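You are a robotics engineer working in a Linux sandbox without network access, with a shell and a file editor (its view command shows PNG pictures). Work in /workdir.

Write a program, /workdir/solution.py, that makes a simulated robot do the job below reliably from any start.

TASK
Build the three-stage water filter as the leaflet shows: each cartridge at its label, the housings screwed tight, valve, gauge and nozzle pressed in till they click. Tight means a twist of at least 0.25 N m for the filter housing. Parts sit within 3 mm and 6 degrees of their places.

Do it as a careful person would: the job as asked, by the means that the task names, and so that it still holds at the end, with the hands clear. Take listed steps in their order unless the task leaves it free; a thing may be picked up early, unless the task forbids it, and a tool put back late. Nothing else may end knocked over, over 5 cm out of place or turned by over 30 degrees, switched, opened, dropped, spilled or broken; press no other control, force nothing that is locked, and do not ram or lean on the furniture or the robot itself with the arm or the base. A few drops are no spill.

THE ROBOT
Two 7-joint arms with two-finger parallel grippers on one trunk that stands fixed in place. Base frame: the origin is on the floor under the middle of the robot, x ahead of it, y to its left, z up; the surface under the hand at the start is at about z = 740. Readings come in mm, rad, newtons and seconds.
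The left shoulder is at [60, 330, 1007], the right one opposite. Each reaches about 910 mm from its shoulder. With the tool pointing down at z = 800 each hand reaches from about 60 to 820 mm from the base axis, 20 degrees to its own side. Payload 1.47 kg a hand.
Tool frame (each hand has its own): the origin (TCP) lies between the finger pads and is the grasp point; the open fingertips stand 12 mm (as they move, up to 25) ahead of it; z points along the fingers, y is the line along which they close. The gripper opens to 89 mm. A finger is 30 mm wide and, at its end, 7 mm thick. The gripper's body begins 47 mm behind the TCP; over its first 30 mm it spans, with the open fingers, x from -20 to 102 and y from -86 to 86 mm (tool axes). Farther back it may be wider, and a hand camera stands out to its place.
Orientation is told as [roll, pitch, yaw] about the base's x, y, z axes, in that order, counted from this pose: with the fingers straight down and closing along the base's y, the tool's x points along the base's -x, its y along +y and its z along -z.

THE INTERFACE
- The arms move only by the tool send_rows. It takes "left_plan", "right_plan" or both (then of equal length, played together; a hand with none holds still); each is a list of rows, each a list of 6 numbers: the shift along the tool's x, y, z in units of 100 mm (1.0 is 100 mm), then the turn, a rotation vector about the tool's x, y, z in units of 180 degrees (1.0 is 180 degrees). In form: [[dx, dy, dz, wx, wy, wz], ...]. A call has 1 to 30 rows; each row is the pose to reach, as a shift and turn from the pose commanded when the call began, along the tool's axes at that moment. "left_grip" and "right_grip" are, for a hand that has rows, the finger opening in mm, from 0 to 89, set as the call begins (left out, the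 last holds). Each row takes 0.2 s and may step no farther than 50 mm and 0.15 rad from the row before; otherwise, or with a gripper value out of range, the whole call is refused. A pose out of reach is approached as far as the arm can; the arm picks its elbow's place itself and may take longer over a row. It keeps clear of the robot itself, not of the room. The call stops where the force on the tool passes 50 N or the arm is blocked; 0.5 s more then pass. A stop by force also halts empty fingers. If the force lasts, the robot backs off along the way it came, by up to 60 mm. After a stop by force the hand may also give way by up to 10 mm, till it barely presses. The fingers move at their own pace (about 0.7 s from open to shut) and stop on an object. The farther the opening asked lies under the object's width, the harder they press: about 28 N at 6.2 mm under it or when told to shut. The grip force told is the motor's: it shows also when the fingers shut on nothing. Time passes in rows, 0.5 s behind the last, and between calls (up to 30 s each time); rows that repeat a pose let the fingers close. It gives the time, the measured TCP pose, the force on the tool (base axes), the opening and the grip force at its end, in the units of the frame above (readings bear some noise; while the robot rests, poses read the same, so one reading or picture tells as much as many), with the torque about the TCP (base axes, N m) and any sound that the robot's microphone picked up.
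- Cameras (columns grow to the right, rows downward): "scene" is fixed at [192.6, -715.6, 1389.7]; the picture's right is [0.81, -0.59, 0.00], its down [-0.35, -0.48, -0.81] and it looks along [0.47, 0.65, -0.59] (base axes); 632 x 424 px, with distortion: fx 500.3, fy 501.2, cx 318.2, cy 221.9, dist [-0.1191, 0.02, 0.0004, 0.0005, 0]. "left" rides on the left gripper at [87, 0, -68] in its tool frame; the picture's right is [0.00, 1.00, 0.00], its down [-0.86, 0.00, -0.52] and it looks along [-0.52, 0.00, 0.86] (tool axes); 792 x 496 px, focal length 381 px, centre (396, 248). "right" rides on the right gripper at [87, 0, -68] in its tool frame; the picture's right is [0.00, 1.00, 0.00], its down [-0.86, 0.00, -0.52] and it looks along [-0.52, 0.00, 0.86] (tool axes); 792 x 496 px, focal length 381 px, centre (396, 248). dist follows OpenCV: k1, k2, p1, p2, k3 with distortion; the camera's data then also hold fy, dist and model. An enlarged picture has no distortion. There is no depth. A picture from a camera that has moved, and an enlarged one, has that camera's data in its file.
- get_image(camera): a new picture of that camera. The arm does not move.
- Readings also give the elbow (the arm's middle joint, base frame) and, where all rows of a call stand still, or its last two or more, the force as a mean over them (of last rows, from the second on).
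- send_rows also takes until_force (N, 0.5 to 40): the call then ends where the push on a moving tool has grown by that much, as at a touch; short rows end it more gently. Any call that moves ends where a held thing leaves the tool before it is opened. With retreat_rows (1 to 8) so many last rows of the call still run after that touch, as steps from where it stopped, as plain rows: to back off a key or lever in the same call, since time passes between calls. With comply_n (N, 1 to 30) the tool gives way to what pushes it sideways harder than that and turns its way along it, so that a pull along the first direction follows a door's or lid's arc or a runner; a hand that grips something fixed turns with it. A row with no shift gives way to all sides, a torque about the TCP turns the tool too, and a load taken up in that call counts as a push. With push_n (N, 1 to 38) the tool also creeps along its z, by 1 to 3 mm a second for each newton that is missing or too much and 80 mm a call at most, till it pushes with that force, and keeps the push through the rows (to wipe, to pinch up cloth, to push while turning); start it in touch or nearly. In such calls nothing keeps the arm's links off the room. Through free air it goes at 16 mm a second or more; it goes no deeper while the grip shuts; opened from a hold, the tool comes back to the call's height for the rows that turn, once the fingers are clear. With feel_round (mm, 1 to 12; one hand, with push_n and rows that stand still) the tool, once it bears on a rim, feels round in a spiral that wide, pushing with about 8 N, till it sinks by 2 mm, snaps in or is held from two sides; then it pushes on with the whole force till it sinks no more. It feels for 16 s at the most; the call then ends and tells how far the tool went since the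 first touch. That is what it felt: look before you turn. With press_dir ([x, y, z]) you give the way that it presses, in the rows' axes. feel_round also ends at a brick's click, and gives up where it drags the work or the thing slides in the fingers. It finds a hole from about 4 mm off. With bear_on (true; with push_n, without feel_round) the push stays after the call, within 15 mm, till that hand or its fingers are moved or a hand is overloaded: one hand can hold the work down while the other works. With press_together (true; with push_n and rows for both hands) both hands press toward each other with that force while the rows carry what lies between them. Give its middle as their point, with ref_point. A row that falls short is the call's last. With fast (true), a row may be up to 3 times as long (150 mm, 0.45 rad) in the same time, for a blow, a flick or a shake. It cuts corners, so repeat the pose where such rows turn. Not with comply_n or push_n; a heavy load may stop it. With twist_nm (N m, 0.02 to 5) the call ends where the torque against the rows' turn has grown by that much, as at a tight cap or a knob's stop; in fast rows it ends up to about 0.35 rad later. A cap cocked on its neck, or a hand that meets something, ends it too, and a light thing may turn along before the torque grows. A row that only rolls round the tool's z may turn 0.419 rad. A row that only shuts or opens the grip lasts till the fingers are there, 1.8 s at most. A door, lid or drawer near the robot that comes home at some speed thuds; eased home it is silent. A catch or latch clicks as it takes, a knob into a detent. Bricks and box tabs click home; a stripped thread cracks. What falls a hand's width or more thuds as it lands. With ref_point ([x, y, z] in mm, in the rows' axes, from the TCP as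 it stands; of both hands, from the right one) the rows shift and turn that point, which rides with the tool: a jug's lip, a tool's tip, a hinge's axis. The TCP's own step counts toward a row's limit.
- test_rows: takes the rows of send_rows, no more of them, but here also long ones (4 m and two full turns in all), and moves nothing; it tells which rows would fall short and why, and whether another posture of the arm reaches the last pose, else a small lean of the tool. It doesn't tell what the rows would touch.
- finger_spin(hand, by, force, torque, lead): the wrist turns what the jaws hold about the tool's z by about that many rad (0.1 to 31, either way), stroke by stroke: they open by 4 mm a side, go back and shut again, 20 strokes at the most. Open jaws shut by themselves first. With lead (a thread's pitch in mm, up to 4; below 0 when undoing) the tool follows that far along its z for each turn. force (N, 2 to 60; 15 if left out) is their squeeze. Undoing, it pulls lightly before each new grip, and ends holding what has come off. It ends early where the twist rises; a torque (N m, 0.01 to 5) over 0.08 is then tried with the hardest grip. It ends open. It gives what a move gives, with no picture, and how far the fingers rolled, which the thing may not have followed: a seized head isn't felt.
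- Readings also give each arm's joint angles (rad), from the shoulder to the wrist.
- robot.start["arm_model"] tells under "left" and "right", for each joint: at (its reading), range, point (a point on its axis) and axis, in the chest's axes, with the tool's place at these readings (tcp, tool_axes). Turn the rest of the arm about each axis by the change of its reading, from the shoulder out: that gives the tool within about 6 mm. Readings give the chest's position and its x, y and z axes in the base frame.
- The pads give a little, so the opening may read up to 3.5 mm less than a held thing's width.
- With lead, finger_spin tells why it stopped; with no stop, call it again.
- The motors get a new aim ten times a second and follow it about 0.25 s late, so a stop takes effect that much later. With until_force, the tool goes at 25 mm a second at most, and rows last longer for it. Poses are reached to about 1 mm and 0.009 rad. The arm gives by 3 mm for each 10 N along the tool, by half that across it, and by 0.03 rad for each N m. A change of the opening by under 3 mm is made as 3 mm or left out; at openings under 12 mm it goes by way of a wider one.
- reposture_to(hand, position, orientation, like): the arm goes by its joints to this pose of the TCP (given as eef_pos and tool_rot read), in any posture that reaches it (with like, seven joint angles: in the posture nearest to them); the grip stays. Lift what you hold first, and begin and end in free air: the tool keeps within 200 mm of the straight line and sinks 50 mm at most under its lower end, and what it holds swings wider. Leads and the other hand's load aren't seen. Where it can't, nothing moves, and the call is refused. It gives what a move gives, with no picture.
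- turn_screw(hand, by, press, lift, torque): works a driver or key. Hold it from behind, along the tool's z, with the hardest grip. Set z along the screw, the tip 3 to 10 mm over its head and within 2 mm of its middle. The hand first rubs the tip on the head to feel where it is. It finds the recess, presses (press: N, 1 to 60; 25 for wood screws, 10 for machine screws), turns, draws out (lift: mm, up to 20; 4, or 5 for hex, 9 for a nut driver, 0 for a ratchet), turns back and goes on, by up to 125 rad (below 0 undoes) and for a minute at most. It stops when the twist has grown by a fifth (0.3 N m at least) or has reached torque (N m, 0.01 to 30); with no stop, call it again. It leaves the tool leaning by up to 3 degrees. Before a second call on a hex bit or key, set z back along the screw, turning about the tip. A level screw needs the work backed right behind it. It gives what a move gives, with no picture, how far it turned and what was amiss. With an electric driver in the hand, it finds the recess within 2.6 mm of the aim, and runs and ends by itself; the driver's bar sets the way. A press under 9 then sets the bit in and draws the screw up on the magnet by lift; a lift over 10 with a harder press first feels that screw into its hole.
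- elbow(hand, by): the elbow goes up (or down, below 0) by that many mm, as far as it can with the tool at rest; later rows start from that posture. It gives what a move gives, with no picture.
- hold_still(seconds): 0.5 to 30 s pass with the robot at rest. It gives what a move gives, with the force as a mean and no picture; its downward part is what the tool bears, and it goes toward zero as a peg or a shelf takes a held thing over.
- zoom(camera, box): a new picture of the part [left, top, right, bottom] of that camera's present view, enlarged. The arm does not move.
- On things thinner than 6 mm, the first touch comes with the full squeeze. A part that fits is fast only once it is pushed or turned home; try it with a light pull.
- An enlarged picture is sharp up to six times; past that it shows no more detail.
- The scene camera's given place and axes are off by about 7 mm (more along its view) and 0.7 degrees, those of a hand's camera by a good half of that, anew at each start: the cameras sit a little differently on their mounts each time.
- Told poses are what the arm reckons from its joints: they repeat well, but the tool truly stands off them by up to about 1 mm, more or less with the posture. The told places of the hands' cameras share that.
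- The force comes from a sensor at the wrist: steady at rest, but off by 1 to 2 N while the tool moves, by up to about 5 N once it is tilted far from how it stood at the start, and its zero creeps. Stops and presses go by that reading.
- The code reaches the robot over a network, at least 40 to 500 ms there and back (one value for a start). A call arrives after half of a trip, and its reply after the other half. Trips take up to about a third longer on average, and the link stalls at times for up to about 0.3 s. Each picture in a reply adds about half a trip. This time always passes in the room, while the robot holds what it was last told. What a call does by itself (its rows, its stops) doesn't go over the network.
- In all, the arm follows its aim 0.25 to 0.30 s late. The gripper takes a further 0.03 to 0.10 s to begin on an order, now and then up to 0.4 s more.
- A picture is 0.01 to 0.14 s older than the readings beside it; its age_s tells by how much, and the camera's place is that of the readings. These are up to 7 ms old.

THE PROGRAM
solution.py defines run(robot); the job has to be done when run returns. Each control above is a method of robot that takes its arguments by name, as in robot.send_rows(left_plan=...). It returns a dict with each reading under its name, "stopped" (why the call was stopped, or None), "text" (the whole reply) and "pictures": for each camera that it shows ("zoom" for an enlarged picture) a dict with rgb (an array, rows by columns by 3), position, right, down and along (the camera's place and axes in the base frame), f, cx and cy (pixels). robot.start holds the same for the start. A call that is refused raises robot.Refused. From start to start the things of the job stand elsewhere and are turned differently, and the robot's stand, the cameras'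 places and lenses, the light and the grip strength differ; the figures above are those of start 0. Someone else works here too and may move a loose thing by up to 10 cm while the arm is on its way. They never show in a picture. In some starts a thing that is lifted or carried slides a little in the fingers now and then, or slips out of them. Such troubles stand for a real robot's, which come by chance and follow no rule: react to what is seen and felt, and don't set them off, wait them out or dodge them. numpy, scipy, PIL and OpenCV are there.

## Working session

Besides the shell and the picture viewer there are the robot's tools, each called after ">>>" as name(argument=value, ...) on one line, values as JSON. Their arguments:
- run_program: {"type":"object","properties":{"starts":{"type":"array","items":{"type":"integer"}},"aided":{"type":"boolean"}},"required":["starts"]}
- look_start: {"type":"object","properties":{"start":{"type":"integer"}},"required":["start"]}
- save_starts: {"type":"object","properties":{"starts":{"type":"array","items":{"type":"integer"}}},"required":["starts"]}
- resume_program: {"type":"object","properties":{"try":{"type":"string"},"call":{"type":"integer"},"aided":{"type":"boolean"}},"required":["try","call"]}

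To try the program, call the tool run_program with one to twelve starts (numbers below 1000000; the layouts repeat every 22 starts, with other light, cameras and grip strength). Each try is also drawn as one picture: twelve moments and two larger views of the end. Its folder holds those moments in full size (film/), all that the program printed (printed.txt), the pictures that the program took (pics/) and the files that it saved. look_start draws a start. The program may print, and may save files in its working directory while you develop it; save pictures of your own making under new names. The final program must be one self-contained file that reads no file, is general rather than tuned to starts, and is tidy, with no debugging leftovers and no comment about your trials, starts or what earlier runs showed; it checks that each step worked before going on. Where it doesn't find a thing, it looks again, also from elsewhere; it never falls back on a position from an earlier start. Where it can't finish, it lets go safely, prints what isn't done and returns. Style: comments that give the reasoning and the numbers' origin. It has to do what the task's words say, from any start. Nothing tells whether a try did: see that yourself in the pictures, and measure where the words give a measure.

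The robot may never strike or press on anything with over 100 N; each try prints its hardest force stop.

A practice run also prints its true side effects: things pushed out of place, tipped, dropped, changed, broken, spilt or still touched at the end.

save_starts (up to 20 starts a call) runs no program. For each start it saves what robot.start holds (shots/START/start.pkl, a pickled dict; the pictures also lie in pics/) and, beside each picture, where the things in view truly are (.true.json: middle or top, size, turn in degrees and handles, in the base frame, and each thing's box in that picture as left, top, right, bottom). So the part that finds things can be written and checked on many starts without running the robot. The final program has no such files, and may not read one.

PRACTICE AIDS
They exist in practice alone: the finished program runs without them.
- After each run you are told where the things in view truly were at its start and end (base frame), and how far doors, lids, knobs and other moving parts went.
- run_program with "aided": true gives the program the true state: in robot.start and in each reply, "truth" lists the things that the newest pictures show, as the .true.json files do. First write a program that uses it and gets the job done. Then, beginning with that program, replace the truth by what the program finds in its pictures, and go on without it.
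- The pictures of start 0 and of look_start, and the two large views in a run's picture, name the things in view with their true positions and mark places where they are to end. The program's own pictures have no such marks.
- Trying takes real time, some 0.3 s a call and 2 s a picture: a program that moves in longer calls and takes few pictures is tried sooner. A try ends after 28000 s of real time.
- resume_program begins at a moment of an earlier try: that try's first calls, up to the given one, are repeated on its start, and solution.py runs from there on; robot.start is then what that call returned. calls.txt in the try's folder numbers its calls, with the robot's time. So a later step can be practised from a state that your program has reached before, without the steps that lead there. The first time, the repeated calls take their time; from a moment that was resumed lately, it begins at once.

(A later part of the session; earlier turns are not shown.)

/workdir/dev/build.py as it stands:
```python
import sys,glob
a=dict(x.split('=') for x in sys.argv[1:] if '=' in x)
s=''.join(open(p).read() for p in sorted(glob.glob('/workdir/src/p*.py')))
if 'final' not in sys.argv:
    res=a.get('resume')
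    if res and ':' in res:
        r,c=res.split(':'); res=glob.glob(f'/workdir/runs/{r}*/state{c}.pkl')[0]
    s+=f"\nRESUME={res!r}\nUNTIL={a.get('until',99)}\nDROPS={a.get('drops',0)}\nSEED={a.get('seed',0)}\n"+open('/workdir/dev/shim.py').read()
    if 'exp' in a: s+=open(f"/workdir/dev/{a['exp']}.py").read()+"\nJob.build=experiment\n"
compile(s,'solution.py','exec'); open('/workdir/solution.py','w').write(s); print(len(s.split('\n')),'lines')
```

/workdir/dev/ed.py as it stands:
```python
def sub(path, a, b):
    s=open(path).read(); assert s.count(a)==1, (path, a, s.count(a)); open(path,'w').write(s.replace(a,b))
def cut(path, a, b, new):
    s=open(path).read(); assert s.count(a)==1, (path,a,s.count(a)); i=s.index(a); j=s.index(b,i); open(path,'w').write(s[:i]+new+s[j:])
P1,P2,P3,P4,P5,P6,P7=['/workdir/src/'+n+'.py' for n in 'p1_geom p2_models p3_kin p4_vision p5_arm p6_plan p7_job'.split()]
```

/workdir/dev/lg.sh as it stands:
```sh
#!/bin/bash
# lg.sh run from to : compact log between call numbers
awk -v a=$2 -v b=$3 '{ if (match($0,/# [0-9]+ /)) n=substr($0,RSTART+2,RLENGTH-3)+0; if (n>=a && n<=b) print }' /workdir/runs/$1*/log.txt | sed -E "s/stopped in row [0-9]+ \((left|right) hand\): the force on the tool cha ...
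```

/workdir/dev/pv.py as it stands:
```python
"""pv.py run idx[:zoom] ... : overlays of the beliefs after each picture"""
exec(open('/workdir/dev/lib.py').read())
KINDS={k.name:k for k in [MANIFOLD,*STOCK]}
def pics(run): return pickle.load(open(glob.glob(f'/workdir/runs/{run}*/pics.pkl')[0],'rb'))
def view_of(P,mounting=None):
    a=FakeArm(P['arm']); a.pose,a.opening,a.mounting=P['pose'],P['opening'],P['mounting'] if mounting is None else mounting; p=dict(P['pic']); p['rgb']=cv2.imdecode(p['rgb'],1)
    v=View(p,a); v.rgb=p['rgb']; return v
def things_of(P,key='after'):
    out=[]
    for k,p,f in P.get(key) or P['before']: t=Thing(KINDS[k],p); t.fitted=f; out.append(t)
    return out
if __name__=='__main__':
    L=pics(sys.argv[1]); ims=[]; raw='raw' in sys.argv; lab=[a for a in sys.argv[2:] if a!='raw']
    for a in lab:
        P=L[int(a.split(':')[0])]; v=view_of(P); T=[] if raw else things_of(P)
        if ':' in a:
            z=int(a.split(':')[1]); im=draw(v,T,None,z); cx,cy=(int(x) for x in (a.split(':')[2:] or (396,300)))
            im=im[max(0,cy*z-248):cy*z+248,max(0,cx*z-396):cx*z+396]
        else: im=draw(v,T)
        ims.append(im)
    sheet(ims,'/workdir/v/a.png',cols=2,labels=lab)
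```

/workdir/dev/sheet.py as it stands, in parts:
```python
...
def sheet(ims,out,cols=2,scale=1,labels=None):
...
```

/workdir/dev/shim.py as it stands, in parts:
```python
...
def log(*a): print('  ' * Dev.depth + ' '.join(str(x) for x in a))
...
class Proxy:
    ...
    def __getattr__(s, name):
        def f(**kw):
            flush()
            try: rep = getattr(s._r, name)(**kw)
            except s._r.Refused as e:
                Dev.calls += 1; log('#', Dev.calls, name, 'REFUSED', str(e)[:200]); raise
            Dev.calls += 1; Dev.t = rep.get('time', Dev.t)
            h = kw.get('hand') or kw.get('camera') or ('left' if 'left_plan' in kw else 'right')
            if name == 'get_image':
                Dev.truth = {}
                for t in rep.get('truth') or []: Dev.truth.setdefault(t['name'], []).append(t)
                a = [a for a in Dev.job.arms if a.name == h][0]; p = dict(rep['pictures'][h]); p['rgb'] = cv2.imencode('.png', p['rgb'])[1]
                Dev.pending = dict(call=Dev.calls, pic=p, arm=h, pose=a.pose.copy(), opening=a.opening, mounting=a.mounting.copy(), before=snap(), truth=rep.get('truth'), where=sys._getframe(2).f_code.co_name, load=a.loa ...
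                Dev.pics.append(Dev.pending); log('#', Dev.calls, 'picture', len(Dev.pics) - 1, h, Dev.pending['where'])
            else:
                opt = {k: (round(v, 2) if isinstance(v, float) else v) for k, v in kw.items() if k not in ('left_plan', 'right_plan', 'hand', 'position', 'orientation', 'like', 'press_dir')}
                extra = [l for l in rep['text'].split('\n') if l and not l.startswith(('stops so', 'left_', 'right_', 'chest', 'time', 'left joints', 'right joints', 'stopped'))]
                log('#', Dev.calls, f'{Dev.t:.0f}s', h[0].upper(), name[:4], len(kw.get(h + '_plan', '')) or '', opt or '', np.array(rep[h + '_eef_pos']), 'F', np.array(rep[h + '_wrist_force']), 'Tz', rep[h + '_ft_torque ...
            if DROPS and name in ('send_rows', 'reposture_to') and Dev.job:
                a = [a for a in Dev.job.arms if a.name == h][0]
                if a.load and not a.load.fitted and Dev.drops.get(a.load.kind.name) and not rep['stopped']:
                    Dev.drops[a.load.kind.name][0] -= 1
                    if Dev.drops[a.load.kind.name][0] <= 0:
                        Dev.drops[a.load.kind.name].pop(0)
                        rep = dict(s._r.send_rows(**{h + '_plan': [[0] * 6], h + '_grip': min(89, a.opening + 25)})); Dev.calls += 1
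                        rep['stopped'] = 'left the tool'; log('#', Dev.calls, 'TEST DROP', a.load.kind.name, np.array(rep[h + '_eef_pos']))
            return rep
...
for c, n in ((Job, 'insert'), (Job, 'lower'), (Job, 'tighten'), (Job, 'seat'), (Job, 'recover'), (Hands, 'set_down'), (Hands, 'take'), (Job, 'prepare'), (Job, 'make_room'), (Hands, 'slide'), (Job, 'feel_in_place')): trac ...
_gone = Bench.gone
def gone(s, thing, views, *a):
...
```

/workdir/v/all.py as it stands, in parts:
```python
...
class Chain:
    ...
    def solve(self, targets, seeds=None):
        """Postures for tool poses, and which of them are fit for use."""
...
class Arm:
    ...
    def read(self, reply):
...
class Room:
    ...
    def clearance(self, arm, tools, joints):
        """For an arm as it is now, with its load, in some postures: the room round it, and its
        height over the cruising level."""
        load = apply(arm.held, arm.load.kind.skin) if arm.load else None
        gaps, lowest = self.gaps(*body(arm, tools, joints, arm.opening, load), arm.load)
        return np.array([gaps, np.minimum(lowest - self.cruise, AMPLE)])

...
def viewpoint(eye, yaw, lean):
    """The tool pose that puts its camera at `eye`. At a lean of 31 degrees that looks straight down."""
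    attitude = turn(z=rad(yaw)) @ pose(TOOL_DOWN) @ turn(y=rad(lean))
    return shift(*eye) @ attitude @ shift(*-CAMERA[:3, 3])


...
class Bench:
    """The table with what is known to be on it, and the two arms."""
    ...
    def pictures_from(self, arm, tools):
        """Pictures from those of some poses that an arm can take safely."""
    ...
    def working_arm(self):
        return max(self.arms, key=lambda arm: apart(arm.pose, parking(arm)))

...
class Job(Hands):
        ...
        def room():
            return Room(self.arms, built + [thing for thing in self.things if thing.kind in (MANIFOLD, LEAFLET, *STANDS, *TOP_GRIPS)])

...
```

View /workdir/v/a.png

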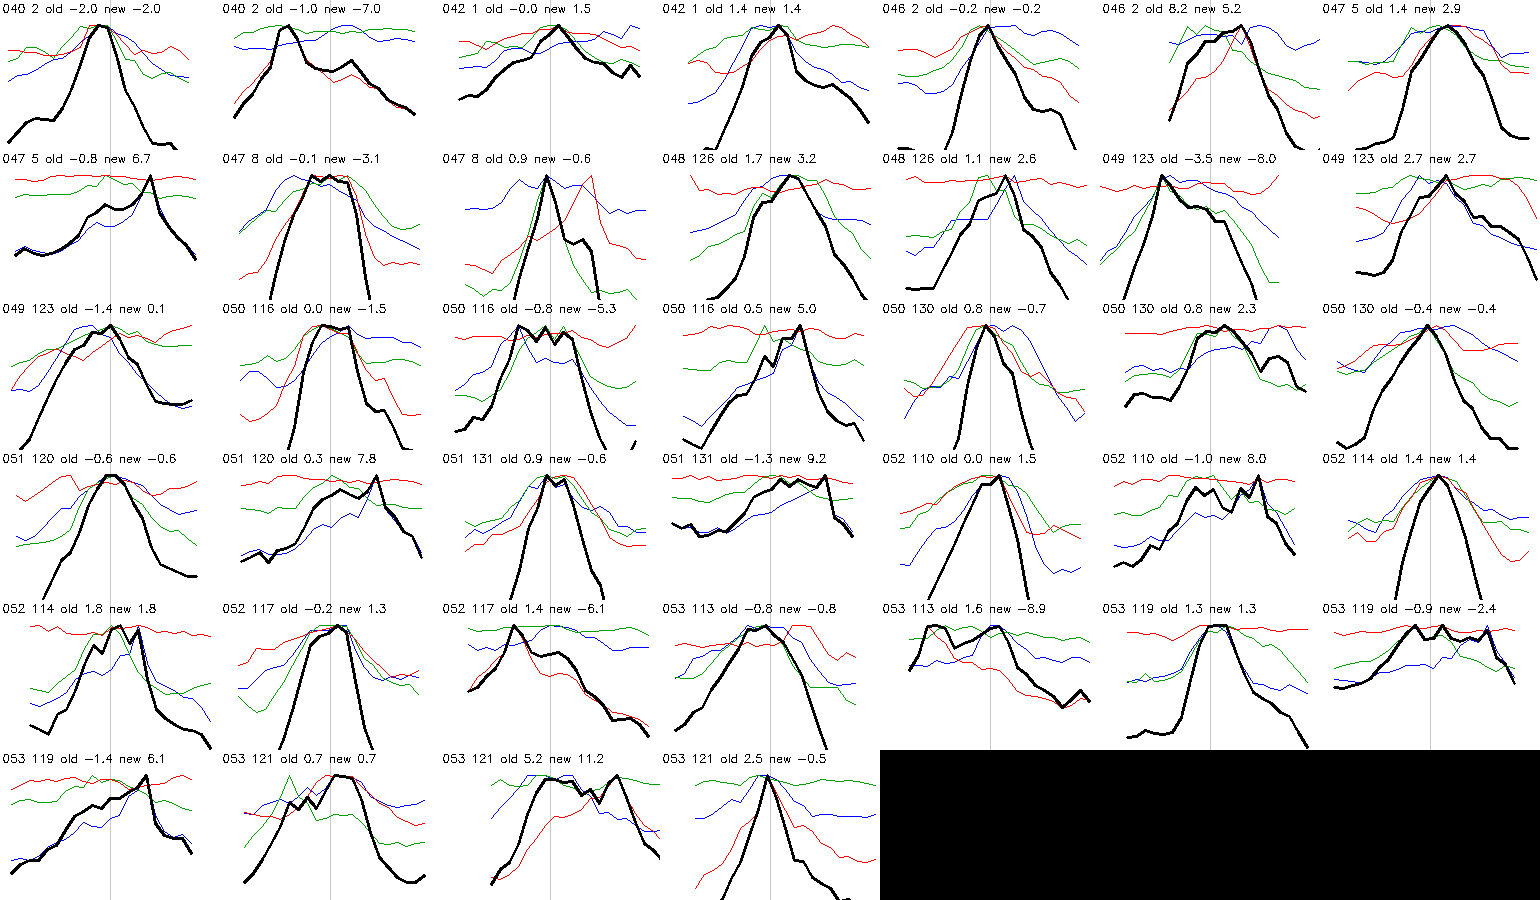

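```bash
cd /workdir && python3 - <<'E'
exec(open('/workdir/dev/ed.py').read())
S='/workdir/dev/shim.py'
sub(S,"if name == 'get_image':","if name in ('get_image', 'zoom'):")
sub(S,"p = dict(rep['pictures'][h]);","p = dict(rep['pictures'][h if name == 'get_image' else 'zoom']);")
sub(S,"_gone = Bench.gone","""_inspect = Job.inspect
def inspect(s, place):
    _inspect(s, place); arm = s.working_arm(); log('> top', place.kind.name)
    tools = [viewpoint((*place.frame[:2, 3], 985), yaw, 31) for yaw in range(0, 360, 30)]
    joints, good = arm.chain.solve(tools); log('good', good.astype(int), s.room.clearance(arm, tools, joints))
    for i in np.argsort(np.abs(joints - arm.joints).sum(1)):
        if s.pictures_from(arm, [tools[i]]):
            arm.robot.zoom(camera=arm.name, box=[286, 138, 506, 358]); break
    log('< top')
Job.inspect = inspect
_gone = Bench.gone""")
E
python3 dev/build.py drops=2
```

```text
2494 lines
```

>>> run_program(starts=[122,124,125], aided=true)

```text
start 122: the program ran to its end; ended at 2069 s after 815 calls; force stops 0; side effects: none; picture: runs/054_start122/film.png
truly, at the start (base frame, mm): seal ring middle [571.0, -203.0, 760.0], turned -87.0 degrees; core tube middle [638.0, -314.0, 790.0], turned -122.0 degrees; sediment cartridge middle [620.0, 351.0, 776.0], turned -174.0 degrees; seal ring middle [661.0, -198.0, 760.0], turned -87.0 degrees; core tube middle [680.0, -340.0, 790.0], turned -122.0 degrees; carbon cartridge middle [765.0, 366.0, 776.0], turned 66.0 degrees; seal ring middle [751.0, -193.0, 760.0], turned -87.0 degrees; core tube middle [723.0, -367.0, 790.0], turned -122.0 degrees; resin cartridge middle [477.0, 353.0, 776.0], turned 114.0 degrees; filter housing middle [410.0, 467.0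, 767.0], turned 66.0 degrees; filter housing middle [583.0, 492.0, 767.0], turned 6.0 degrees; filter housing middle [779.0, 490.0, 767.0], turned -64.0 degrees; inlet valve middle [778.0, 125.0, 748.0], turned 124.0 degrees; pressure gauge middle [722.0, -43.0, 762.0], turned 17.0 degrees; outlet nozzle middle [848.0, -121.0, 789.0], turned -70.0 degrees; seal holder middle [661.0, -198.0, 750.0], turned -87.0 degrees
truly, at the end (base frame, mm): 
[171] Trying again, as the outlet nozzle seems not to be where it was.
[326] Trying again, as the carbon cartridge left the fingers.
[683] Trying again, as the outlet nozzle left the fingers.
[700] Trying again, as the outlet nozzle seems not to be where it was.
[815] END calls 815 t 2069 cpu 428 pics 132

start 124: the program ran to its end; ended at 2821 s after 1239 calls; force stops 0; side effects: none; picture: runs/054_start124/film.png
truly, at the start (base frame, mm): seal ring middle [538.0, -254.0, 760.0], turned -90.0 degrees; core tube middle [632.0, -356.0, 790.0], turned -103.0 degrees; sediment cartridge middle [726.0, 295.0, 776.0], turned 58.0 degrees; seal ring middle [628.0, -254.0, 760.0], turned -90.0 degrees; core tube middle [680.0, -367.0, 790.0], turned -103.0 degrees; carbon cartridge middle [718.0, 229.0, 776.0], turned 14.0 degrees; seal ring middle [718.0, -255.0, 760.0], turned -90.0 degrees; core tube middle [729.0, -379.0, 790.0], turned -103.0 degrees; resin cartridge middle [505.0, 157.0, 776.0], turned 58.0 degrees; filter housing middle [372.0, 428.0, 767.0], turned 121.0 degrees; filter housing middle [636.0, 464.0, 767.0], turned 161.0 degrees; filter housing middle [768.0, 417.0, 767.0], turned 131.0 degrees; inlet valve middle [766.0, 78.0, 748.0], turned -82.0 degrees;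 pressure gauge middle [729.0, -121.0, 762.0], turned -20.0 degrees; outlet nozzle middle [904.0, -99.0, 747.0], turned 91.0 degrees; seal holder middle [628.0, -254.0, 750.0], turned -90.0 degrees
truly, at the end (base frame, mm): seal ring middle [641.0, -68.0, 772.0], turned -59.0 degrees; sediment cartridge middle [640.0, 107.0, 820.0], turned -20.0 degrees; seal ring middle [639.0, 20.0, 772.0], turned 74.0 degrees; core tube middle [640.0, -68.0, 814.0], turned 30.0 degrees; carbon cartridge middle [640.0, 20.0, 820.0], turned -76.0 degrees; resin cartridge middle [640.0, -68.0, 820.0], turned 28.0 degrees; filter housing middle [640.0, 20.0, 821.0], turned 42.0 degrees; filter housing middle [640.0, -68.0, 821.0], turned 110.0 degrees; filter housing middle [640.0, 108.0, 821.0], turned -30.0 degrees; inlet valve middle [608.0, 188.0, 804.0], turned -88.0 degrees; pressure gauge middle [672.0, 188.0, 794.0], turned -88.0 degrees; outlet nozzle middle [641.0, -158.0, 813.0], turned -89.0 degrees
[173] Trying again, as the pressure gauge left the fingers.
[206] Trying again, as the pressure gauge has rolled away.
[331] Trying again, as the sediment cartridge seems not to be where it was.
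[427] Trying again, as the filter housing left the fingers.
[530] Trying again, as the filter housing does not go into its place.
[580] Trying again, as the right arm falls short of its goal.
[632] Trying again, as the right arm falls short of its goal.
[672] Trying again, as the right arm falls short of its goal.
[818] Trying again, as no filter housing is to be seen.
[1239] END calls 1239 t 2821 cpu 369 pics 233

start 125: the program ran to its end; ended at 2172 s after 1068 calls; force stops 0; side effects: none; picture: runs/054_start125/film.png
truly, at the start (base frame, mm): seal ring middle [579.0, -333.0, 760.0], turned -89.0 degrees; core tube middle [489.0, -407.0, 790.0], turned -97.0 degrees; sediment cartridge middle [612.0, 243.0, 776.0], turned 69.0 degrees; seal ring middle [669.0, -331.0, 760.0], turned -89.0 degrees; core tube middle [539.0, -413.0, 790.0], turned -97.0 degrees; carbon cartridge middle [748.0, 189.0, 776.0], turned -26.0 degrees; seal ring middle [759.0, -329.0, 760.0], turned -89.0 degrees; core tube middle [589.0, -419.0, 790.0], turned -97.0 degrees; resin cartridge middle [531.0, 176.0, 776.0], turned -17.0 degrees; filter housing middle [445.0, 272.0, 767.0], turned -76.0 degrees; filter housing middle [608.0, 360.0, 767.0], turned 90.0 degrees; filter housing middle [754.0, 279.0, 767.0], turned -144.0 degrees; inlet valve middle [719.0, -59.0, 748.0], turned 162.0 degrees; pressure gauge middle [727.0, -216.0, 759.0], turned 92.0 degrees; outlet nozzle middle [714.0, -250.0, 747.0], turned 77.0 degrees; tube block middle [539.0, -413.0, 755.0], turned -97.0 degrees
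truly, at the end (base frame, mm): seal ring middle [639.0, -30.0, 772.0], turned 157.0 degrees; sediment cartridge middle [641.0, 58.0, 820.0], turned 53.0 degrees; seal ring middle [640.0, 58.0, 772.0], turned -85.0 degrees; carbon cartridge middle [641.0, -29.0, 820.0], turned -103.0 degrees; seal ring middle [639.0, -118.0, 772.0], turned -69.0 degrees; core tube middle [640.0, 58.0, 814.0], turned -159.0 degrees; resin cartridge middle [639.0, -117.0, 820.0], turned -46.0 degrees; filter housing middle [640.0, -118.0, 821.0], turned -47.0 degrees; filter housing middle [640.0, 58.0, 821.0], turned 170.0 degrees; filter housing middle [640.0, -30.0, 821.0], turned -1.0 degrees; inlet valve middle [608.0, 138.0, 804.0], turned -90.0 degrees; pressure gauge middle [672.0, 138.0, 794.0], turned -92.0 degrees; outlet nozzle middle [640.0, -208.0, 813.0], turned -91.0 degrees
[252] Trying again, as the core tube left the fingers.
[373] Trying again, as the filter housing seems not to be where it was.
[438] Trying again, as the filter housing seems not to be where it was.
[656] Trying again, as the pressure gauge left the fingers.
[681] Trying again, as the pressure gauge is held so that it can't be set down.
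[1068] END calls 1068 t 2172 cpu 279 pics 171
```

```bash
cd /workdir; for r in 054_start122 054_start124 054_start125; do echo == $r; grep -c snap runs/$r/log.txt; grep leant runs/$r/log.txt; grep -E "TEST DROP|< inspect|Trying" runs/$r/log.txt; done; dev/lg.sh 054_start124 420 690 | cut -c1-200
```

```text
== 054_start122
3
Trying again, as the outlet nozzle seems not to be where it was.
  # 326 TEST DROP carbon cartridge [764.  367.  941.7]
Trying again, as the carbon cartridge left the fingers.
  < inspect foot 776.7 
  < inspect foot 773.8 
  < inspect foot 774.4 
  < inspect foot 773.4 
  # 683 TEST DROP outlet nozzle [650.2 -99.3 845.1]
Trying again, as the outlet nozzle left the fingers.
Trying again, as the outlet nozzle seems not to be where it was.
  < inspect foot 778.6 
  < inspect foot 772.3 
== 054_start124
3
    # 173 TEST DROP pressure gauge [484.8 -10.1 900.2]
Trying again, as the pressure gauge left the fingers.
Trying again, as the pressure gauge has rolled away.
Trying again, as the sediment cartridge seems not to be where it was.
    # 427 TEST DROP filter housing [634.5 110.6 919.4]
Trying again, as the filter housing left the fingers.
Trying again, as the filter housing does not go into its place.
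Trying again, as the right arm falls short of its goal.
Trying again, as the right arm falls short of its goal.
Trying again, as the right arm falls short of its goal.
Trying again, as no filter housing is to be seen.
  < inspect foot 779.0 err [-0.2 -0.5  0.9] tilt 2/2 yaw 107/-162.0
  < inspect foot 772.5 err [ 0.3 -0.5  0.5] tilt 0/0 yaw -177/-88.0
  < inspect foot 773.8 err [-0.2  0.4  0.9] tilt 1/0 yaw 88/87.0
  < inspect foot 772.9 err [-0.  -0.4  1. ] tilt 1/0 yaw -49/-50.0
  < inspect foot 772.4 err [-0.1 -0.5  0.5] tilt 1/0 yaw -64/-65.0
  < inspect foot 772.6 err [-0.  -0.4  0.7] tilt 1/0 yaw -75/-76.0
  < inspect foot 772.7 err [-0.1 -0.6  0.8] tilt 1/0 yaw -84/-85.0
  < inspect foot 772.5 err [-0.1 -0.3  0.6] tilt 1/0 yaw -87/-88.0
  < inspect foot 778.3 err [ 0.  -0.7  0.5] tilt 0/0 yaw 88/90.0
  < inspect foot 772.8 err [ 0.8 -0.6  0. ] tilt 1/1 yaw -47/-46.0
  < inspect foot 774.3 err [-0.2 -0.   1.7] tilt 1/1 yaw -92/-89.0
== 054_start125
3
  # 252 TEST DROP core tube [639.2  55.4 885. ]
Trying again, as the core tube left the fingers.
Trying again, as the filter housing seems not to be where it was.
Trying again, as the filter housing seems not to be where it was.
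  < inspect foot 777.8 err [ 0.8 -1.5 -0.3] tilt 2/1 yaw 48/137.0
  < inspect foot 772.1 err [ 1.1 -1.1  0.1] tilt 1/0 yaw 179/-90.0
  # 656 TEST DROP pressure gauge [458.4 -16.4 805.4]
Trying again, as the pressure gauge left the fingers.
Trying again, as the pressure gauge is held so that it can't be set down.
  < inspect foot 772.6 err [ 0.5 -0.8 -0.3] tilt 0/0 yaw 120/121.0
  < inspect foot 771.3 err [ 0.3 -1.1 -0.6] tilt 1/0 yaw -100/-101.0
  < inspect foot 771.5 err [ 0.3 -1.1 -0.4] tilt 1/0 yaw -94/-95.0
  < inspect foot 771.5 err [ 0.3 -1.1 -0.4] tilt 1/0 yaw -92/-92.0
  < inspect foot 778.5 err [ 1.5 -0.5  1. ] tilt 1/0 yaw -165/-164.0
  < inspect foot 774.8 err [1.4 0.4 2.1] tilt 1/1 yaw -91/-90.0
  < inspect foot 774.5 err [ 1.3 -0.6  1.9] tilt 2/0 yaw -94/-90.0
  < inspect foot 775.3 err [ 1.6 -0.4  2.6] tilt 2/0 yaw -93/-90.0
  < inspect foot 774.5 err [ 1.2 -0.2  2. ] tilt 2/0 yaw -94/-90.0
  < inspect foot 774.1 err [ 1.5 -0.2  1.5] tilt 1/0 yaw -90/-91.0
 # 420 975s L send 10 {u: 14} [749.4 415.2 803.2] F [-0.2 -1.3 0. ] Tz 0.11 w 53.6 
> insert filter housing
 # 421 977s L send 5 [749.2 415.3 908.2] F [ 0.1 -1.1 0.3] Tz 0.1 w 53.6 
 # 424 picture 73 left aim
 > measure_load
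 < measure_load [639.8 107. 881.7] share 0.75 err [-0.7 -1.1 0.7] tilt 1/0 yaw -30/150.0
 > mouth filter housing
 < mouth [ -0.5 -0.4 118.2]
 # 425 984s L send 1 [633.8 110.4 938.3] F [-0.4 -1.3 0.4] Tz 0.17 w 53.6 
 > lower
 # 426 988s L send 16 {u: 3.5} [634.5 110.7 919.2] F [-0.9 -1.7 0.5] Tz 0.25 w 53.6 
 # 427 TEST DROP filter housing [634.5 110.6 919.4]
Trying again, as the filter housing left the fingers.
> recover
 # 428 990s L send 1 {g: 89.0} [634.5 110.6 919.3] F [-1. -1.5 1.1] Tz 0.24 w 88.8 
 # 429 992s L send 1 [634.2 110.8 933.9] F [-0.5 -1.6 1.1] Tz 0.2 w 88.8 
 > take_stock
 < take_stock missing ['filter housing']
 # 454 1040s R send 1 {g: 89.0} [ 370.8 -489.8 1096.9] F [0.6 0.5 1.2] Tz -0.05 w 88.8 
 > take_stock
 gone? outlet nozzle False moved 1.6 err [-1. 0.8 0.4] tilt 90/90 yaw 151/152.0
 < take_stock missing ['filter housing']
> take filter housing
 > come_to filter housing
 # 464 1064s L send 1 {g: 65.75} [ 250.3 480.1 1129.7] F [-0.5 -1.3 0.5] w 66.0 
 # 467 1068s L send 2 [623.4 454.1 844.9] F [-0.4 -1.4 0.9] Tz 0.06 w 66.0 
 # 468 picture 86 left come_to
 < come_to left lean 15/75 cost 0.9 w 52 s 0 o 66 back 0/45 err [ 0.5 -1.1 0. ] tilt 90/90 yaw -147/161.0
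 # 469 1070s L send 1 [622.4 453.8 843.8] F [-0.4 -1.5 0.5] Tz 0.05 w 66.0 
 # 470 1076s L send 28 {u: 5} [622.4 453.7 774.5] F [-0.4 -1.5 0.8] Tz 0.05 w 66.0 
 # 471 1078s L send 1 {g: 0.0} [622.4 453.6 774.7] F [-0.7 -1.6 0.7] Tz 0.05 w 53.2 
 # 472 1081s L send 10 {u: 14} [622.6 454. 804.9] F [-0.7 -1.3 0.3] w 53.2 
> insert filter housing
 # 473 1083s L send 5 [622.2 453.6 909.4] F [-0.7 -1. 0.1] w 53.2 
 # 476 1089s L send 1 [634.1 110.7 946.2] F [-0.8 -1.6 0.5] Tz 0.28 w 53.2 
 # 477 picture 87 left aim
 > measure_load
 < measure_load [639.7 108.2 881.2] share 0.77 err [-1. -0.1 0.2] tilt 0/1 yaw -30/150.0
 > mouth filter housing
 < mouth [ 0. -0. 118.]
 # 478 1090s L send 1 [634.6 110.4 940.5] F [-2.3 -1.1 7.6] Tz 0.34 w 53.2 
 # 479 1092s L send 1 [634.9 110.5 940.4] F [-1.5 -0.4 10.1] Tz 0.29 w 53.2 
 > lower
 # 480 1093s L send 16 {u: 3.5} [634.9 110.7 940.4] F [-1.3 -1.7 1.6] Tz 0.34 w 53.2 TOUCH
 # 481 1094s L send 19 {u: 3.5} [634.1 110.5 940.4] F [-1. -1.7 1.3] Tz 0.33 w 53.2 TOUCH
 # 482 1096s L send 19 {u: 3.5} [634.1 110.5 940.4] F [-1.1 -1.6 1.7] Tz 0.31 w 53.2 TOUCH
 # 483 1113s L send 2 {'push_n': 5, 'feel_round': 4} [633. 110.4 940.4] F [ 0.3 -2.8 4.5] Tz 0.26 w 53.2 ['the left tool went since the first touch: [-1.4, 0.1, -0.1]']
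 # 484 1114s L send 1 [633. 110.4 940.4] F [ 0.3 -2.6 3.8] Tz 0.25 w 53.2 
 # 485 1116s L send 30 {u: 3.5} [632.9 110.4 940.4] F [-0.9 -1.6 2.4] Tz 0.3 w 53.2 TOUCH
 # 486 1117s L send 30 {u: 3.5} [632.2 110.9 940.2] F [-1.1 -2.1 1.3] Tz 0.33 w 53.2 TOUCH
 # 487 1118s L send 30 {u: 3.5} [632.6 111.1 940.1] F [-1. -1.7 1.1] Tz 0.26 w 53.2 TOUCH
 # 488 1120s L send 3 [632.5 111.6 964.3] F [-1.3 -1.6 -0.1] Tz 0.29 w 53.2 
 # 489 1121s L send 1 [634. 110.7 964.4] F [-1.2 -1.4 0.1] Tz 0.27 w 53.2 
 # 490 picture 88 left aim
 > measure_load
 < measure_load [631.1 111.8 882.8] share 0.27 err [ -4.2 1.4 -16.5] tilt 6/1 yaw -30/150.0
 > mouth filter housing
 < mouth [ 0. -0. 118.]
 # 491 1122s L send 1 [634.8 111.5 964.4] F [-1.2 -2. 1.2] Tz 0.34 w 53.2 
 # 492 picture 89 left aim
 > measure_load
 < measure_load [645.9 105.4 883. ] share 0.32 err [ 0.3 -1.3 -17.1] tilt 3/5 yaw -30/150.0
 > mouth filter housing
 < mouth [ 0. -0. 118.]
 # 493 1124s L send 1 [633.6 112.4 964.1] F [-1. -1.5 0.2] Tz 0.28 w 53.2 
 # 494 picture 90 left aim
 > measure_load
 < measure_load [636.4 110.6 882.5] share 0.26 err [ -1.1 -0.3 -17.7] tilt 5/1 yaw -30/150.0
 > mouth filter housing
 < mouth [ 0. -0. 118.]
 # 495 1126s L send 2 [631.3 114. 953.2] F [-1.3 -1.6 0.3] Tz 0.31 w 53.2 
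 # 496 1127s L send 1 [630.9 112.8 953.6] F [-0.8 -1.6 0.4] Tz 0.28 w 53.2 
 > lower
 # 497 1130s L send 16 {u: 3.5} [630.5 112.7 942. ] F [-0.6 -2. 1. ] Tz 0.3 w 53.2 TOUCH
 # 498 1131s L send 7 {u: 3.5} [630.5 112.7 942. ] F [-0.7 -1.7 1.5] Tz 0.31 w 53.2 TOUCH
 # 499 1149s L send 2 {'push_n': 5, 'feel_round': 4} [629.8 113.2 941.7] F [ 0.6 -2.3 3.9] Tz 0.27 w 53.2 ['the left tool went since the first touch: [-0.8, 0.6, -0.2]']
 # 500 1150s L send 1 [629.9 113.2 941.7] F [ 0.8 -1.2 3.8] Tz 0.26 w 53.2 
 # 501 1151s L send 30 {u: 3.5} [629.6 113.2 941.7] F [-0.8 -1.5 1.3] Tz 0.29 w 53.2 TOUCH
 # 502 1153s L send 30 {u: 3.5} [629.5 113.2 941.7] F [-0.7 -1.7 1.2] Tz 0.31 w 53.2 TOUCH
 # 503 1154s L send 3 [628.6 113.2 965.5] F [-0.9 -1.7 0.3] Tz 0.28 w 53.2 
 # 504 1155s L send 1 [629. 113.7 980.6] F [-1.2 -1.7 0.4] Tz 0.3 w 53.2 
 # 506 1158s L send 6 [609.9 51.3 963.8] F [-1.3 -1.8 0.3] Tz 0.31 w 53.2 
 # 507 1160s L send 6 [586.7 5.4 943.7] F [-0.9 -1.5 0.6] Tz 0.23 w 53.2 
 # 508 1162s L send 6 [565.8 -20.4 923.4] F [-1. -1.8 0.8] Tz 0.26 w 53.2 
 # 509 1164s L send 6 [554.4 -28.9 910. ] F [-0.6 -1.9 0.4] Tz 0.18 w 53.2 
 # 510 1166s L send 6 [554.5 -21.6 909.1] F [-1.1 -1.8 0.1] Tz 0.21 w 53.2 
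 # 512 1168s L send 6 [573.1 1.6 918.8] F [-0.9 -1.1 0.3] Tz 0.14 w 53.2 
 # 513 1170s L send 6 [598.1 25.1 959.4] F [-0.9 -1.5 0.1] Tz 0.18 w 53.2 
 # 514 1172s L send 5 [ 619.2 48.2 1025.1] F [-0.8 -1.7 -0.1] Tz 0.22 w 53.2 
 # 515 1174s L send 5 [ 631.6 73.2 1109.3] F [-0.8 -1.2 -0.1] Tz 0.16 w 53.2 
 # 516 1176s L send 4 [ 630.7 104.3 1201.6] F [-0.4 -1.1 0.2] Tz 0.15 w 53.2 
 # 518 1179s L send 1 [630.2 105.2 965.6] F [-0.9 -1.3 0.2] Tz 0.17 w 53.2 
 # 519 picture 91 left aim
 > measure_load
 < measure_load [638.1 108.2 882.1] share 0.59 err [ 1.6 0.4 -20. ] tilt 3/6 yaw 15/-165.0
 > mouth filter housing
 < mouth [ 0. -0. 118.]
 # 520 1180s L send 1 [627.4 104.5 965. ] F [-0.4 -0.9 0.2] Tz 0.12 w 53.2 
 # 521 picture 92 left aim
 > measure_load
 < measure_load [641.4 107.2 883.1] share 0.23 err [ 3.9 0.7 -18.9] tilt 1/9 yaw 15/-165.0
 > mouth filter housing
 < mouth [ 0. -0. 118.]
 # 522 1182s L send 2 [626.9 103.9 954.1] F [-0.8 -1. 0.3] Tz 0.11 w 53.2 
 > lower
 # 523 1186s L send 16 {u: 3.5} [627.6 103.9 941.8] F [-0.8 -1.3 1.1] Tz 0.16 w 53.2 TOUCH
 # 524 1187s L send 6 {u: 3.5} [627.4 103.9 941.8] F [-0.6 -1.4 1.5] Tz 0.17 w 53.2 TOUCH
 # 525 1205s L send 2 {'push_n': 5, 'feel_round': 4} [627.6 103.7 941.6] F [-2.6 -1.5 5.1] Tz 0.2 w 53.2 ['the left tool went since the first touch: [0.2, -0.2, -0.3]']
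 # 526 1206s L send 1 [627.4 103.6 941.6] F [-2.9 -1.9 5.1] Tz 0.14 w 53.2 
 # 527 1207s L send 30 {u: 3.5} [627.7 104.6 941.7] F [-1.2 -2. 1.8] Tz 0.2 w 53.2 TOUCH
 # 528 1209s L send 30 {u: 3.5} [628.5 104.8 941.6] F [-1.2 -1.3 1.3] Tz 0.15 w 53.2 TOUCH
 # 529 1210s L send 30 {u: 3.5} [628.5 104.7 941.6] F [-0.9 -1.2 1.4] Tz 0.14 w 53.2 TOUCH
 # 530 1212s L send 3 [627.9 105.1 965.2] F [-0.7 -1.1 0.3] Tz 0.14 w 53.2 
Trying again, as the filter housing does not go into its place.
> recover
 # 531 1212s L send 1 [627.8 105.1 980.4] F [-0.6 -1.1 0.4] Tz 0.14 w 53.2 
 > set_down
 # 534 1219s L send 4 [403. 259.8 819.9] F [-0.7 -1.3 0.5] w 53.2 
 # 535 1226s L send 30 {u: 3} [403.6 260.1 785.1] F [-1.1 -1.3 0.3] w 53.2 
 # 536 1227s L send 10 {u: 3} [404. 259.6 783.7] F [-1.2 -1. 1.5] w 53.2 TOUCH
 # 537 1228s L send 9 {u: 3} [404. 259.7 783.7] F [-0.6 -0.7 1.2] w 53.2 TOUCH
 # 538 1230s L send 1 [404. 259.7 783.7] F [-0.6 -1.2 1. ] w 53.2 
 # 539 1231s L send 1 {g: 68.2} [404. 259.7 783.7] F [-0.9 -1.1 0.8] w 68.4 
 # 540 1233s L send 7 [403.4 260.4 854.2] F [-0.7 -1.2 0.8] w 68.4 
 # 541 picture 93 left set_down
 gone? filter housing False moved 17.6 err [ 0. -0.1 -0. ] tilt 90/90 yaw -90/90.0
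 # 542 1235s L send 1 {g: 82.4} [403.4 260. 854.2] F [-0.7 -1.1 0.8] w 82.4 
 # 543 1236s L send 2 [403.4 260.1 884.5] F [-0.9 -1.1 0.5] w 82.4 
 # 545 1239s L send 1 {g: 89.0} [651. 169.9 980.5] F [-0.9 -1.5 0.4] Tz 0.18 w 88.8 
 > take_stock
 < take_stock missing ['filter housing']
 > take_stock
 < take_stock missing ['filter housing']
> take filter housing
 > come_to filter housing
 # 573 1300s R send 1 {g: 65.75} [ 371. -239.9 1097.1] F [0.8 0.4 2. ] w 66.0 
 # 576 1305s R send 3 [ 483. 19.8 1041.6] F [0.7 0.6 1.8] Tz -0.09 w 66.0 
 # 577 1307s R send 3 [ 479.6 80.5 1013.6] F [0.6 1. 1.6] Tz -0.14 w 66.0 
 # 578 1308s R send 3 [465.4 143.1 980.3] F [0.6 1. 1.6] Tz -0.14 w 66.0 
 # 579 1310s R send 4 [439.6 203.6 942.5] F [0.1 0.4 1.3] Tz -0.05 w 66.0 
 # 580 1312s R send 4 [410.8 247.5 911. ] F [0.4 0.9 1.6] Tz -0.12 w 66.0 ['right hand out of reach, approached as far as the arm can: row 4 (row 4: the arm would meet the other arm; short by 19.0 mm 
Trying again, as the right arm falls short of its goal.
> recover
 # 581 1313s R send 1 {g: 80.0} [410.9 247.4 911.2] F [0.5 0.8 1.6] Tz -0.11 w 80.0 
 > take_stock
 gone? outlet nozzle False moved 1.5 err [-1.3 -0.4 0.4] tilt 90/90 yaw 154/152.0
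 < take_stock missing ['filter housing']
 # 608 1367s R send 1 {g: 89.0} [ 440.9 -560.3 1097.2] F [0.4 1. 1.8] Tz -0.09 w 88.8 
 > take_stock
 < take_stock missing ['filter housing']
> take filter housing
 > come_to filter housing
 # 625 1411s R send 1 {g: 65.75} [ 617.7 -226.2 921.7] F [0.8 0.3 1.7] w 66.0 
 # 628 1416s R send 3 [556.5 48.2 891.5] F [0.6 1.6 1.4] Tz -0.14 w 66.0 
 # 629 1417s R send 3 [530.8 101.5 892.6] F [0.5 1.1 0.9] Tz -0.13 w 66.0 
 # 630 1419s R send 3 [497.6 154. 894.5] F [0.9 0.7 1.1] Tz -0.1 w 66.0 
 # 631 1420s R send 3 [454.1 208.9 897.7] F [0.3 0.6 1.5] Tz -0.08 w 66.0 
 # 632 1422s R send 3 [415.5 247.8 899.6] F [0.3 0.9 1.4] Tz -0.14 w 66.0 ['right hand out of reach, approached as far as the arm can: row 3 (row 3: the arm would meet the other arm; short by 18.0 mm 
Trying again, as the right arm falls short of its goal.
> recover
 # 633 1423s R send 1 {g: 80.0} [415.6 247.8 900. ] F [0.4 0.9 1.3] Tz -0.14 w 80.0 
 # 636 1429s R send 1 {g: 89.0} [ 650.7 -130.7 980.6] F [0.2 0.6 1.3] Tz -0.07 w 88.8 
 > take_stock
 < take_stock missing ['filter housing']
 > take_stock
 < take_stock missing ['filter housing']
> take filter housing
 > come_to filter housing
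 # 665 1490s R send 1 {g: 65.75} [ 370.7 -100. 1097.2] F [0.6 0.5 1.5] Tz -0.05 w 66.0 
 # 668 1493s R send 2 [ 439.1 107.9 1019. ] F [0.8 0.6 1.2] Tz -0.09 w 66.0 
 # 669 1494s R send 2 [438.2 147.4 993.2] F [0.7 0.7 0.9] Tz -0.1 w 66.0 
 # 670 1496s R send 2 [431.4 186. 964.4] F [0.8 1.1 1.4] Tz -0.15 w 66.0 
 # 671 1497s R send 2 [420. 224.3 933.7] F [0.7 0.5 1.3] Tz -0.1 w 66.0 
 # 672 1498s R send 3 [408.9 247.2 912.7] F [0.6 0.4 1.2] Tz -0.07 w 66.0 ['right hand out of reach, approached as far as the arm can: row 3 (row 3: the arm would meet the other arm; short by 20.0 mm 
Trying again, as the right arm falls short of its goal.
> recover
 # 673 1500s R send 1 {g: 80.0} [409. 247.1 913. ] F [0.5 0.4 1.4] Tz -0.07 w 80.0 
 # 676 1504s R send 1 {g: 89.0} [ 529.5 -230.6 980.5] F [1. 0.6 1.1] w 88.8 
 > take_stock
 < take_stock missing ['filter housing']
```

```bash
cd /workdir && grep -A1 "> top" runs/054_start124/log.txt | head -8; python3 - <<'E'
exec(open('/workdir/dev/pv.py').read().split("\nif __name__")[0])
ims=[]
for run in ('054_start122','054_start124','054_start125'):
    L=pics(run); Z=[i for i,P in enumerate(L) if P['where']=='<module>' or P['pic']['f']>400]
    print(run,Z,[ (k,v) for k,v in L[Z[0]]['pic'].items() if k!='rgb'], cv2.imdecode(L[Z[0]]['pic']['rgb'],1).shape, L[Z[0]-1]['pic']['along'])
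    for i in (Z[0],Z[1],Z[3],Z[-1]): ims.append(cv2.resize(cv2.imdecode(L[i]['pic']['rgb'],1)[...,::-1],(400,400),interpolation=cv2.INTER_AREA))
sheet(ims,'/workdir/v/a.png',cols=4)
E
```

```text
  > top inlet valve
  good [0 0 0 0 0 0 1 1 1 1 0 0] [[ 3.9 20.  20.  20.  20.  20.  20.  10.4 -4.8  7.2 16.5 -4.8]
--
  > top inlet valve
  good [0 1 1 1 1 1 1 1 1 1 1 0] [[ 3.9 20.  20.  20.  20.  20.  20.  10.4 -4.8  7.2 16.5 -4.8]
--
  > top pressure gauge
  good [0 0 1 1 1 1 1 1 1 1 0 0] [[20.  20.  20.  20.  20.  20.   2.8 -4.5 20.   5.4 -4.8 13.2]
054_start122 [87, 92, 100, 105, 126, 131] [('position', array([613. , 238.6, 985.7])), ('right', array([ 0., -1., -0.])), ('down', array([-1., -0.,  0.])), ('along', array([-0.,  0., -1.])), ('f', 859.4), ('cx', 396.0), ('cy', 248.0), ('age_s', 0.031)] (496, 792, 3) [-0.  0. -1.]
054_start124 [176, 181, 189, 194, 199, 204, 209, 214, 222, 227, 232] [('position', array([612. , 186.5, 985.5])), ('right', array([-0., -1., -0.])), ('down', array([-1.,  0.,  0.])), ('along', array([-0.,  0., -1.])), ('f', 859.4), ('cx', 396.0), ('cy', 248.0), ('age_s', 0.042)] (496, 792, 3) [-0.01  0.   -1.  ]
054_start125 [97, 102, 122, 127, 132, 137, 145, 150, 155, 160, 165, 170] [('position', array([613.2, 137. , 985.2])), ('right', array([-0.87,  0.5 ,  0.  ])), ('down', array([0.5 , 0.87, 0.  ])), ('along', array([-0.,  0., -1.])), ('f', 859.4), ('cx', 396.0), ('cy', 248.0), ('age_s', 0.05)] (496, 792, 3) [-0.  0. -1.]
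```

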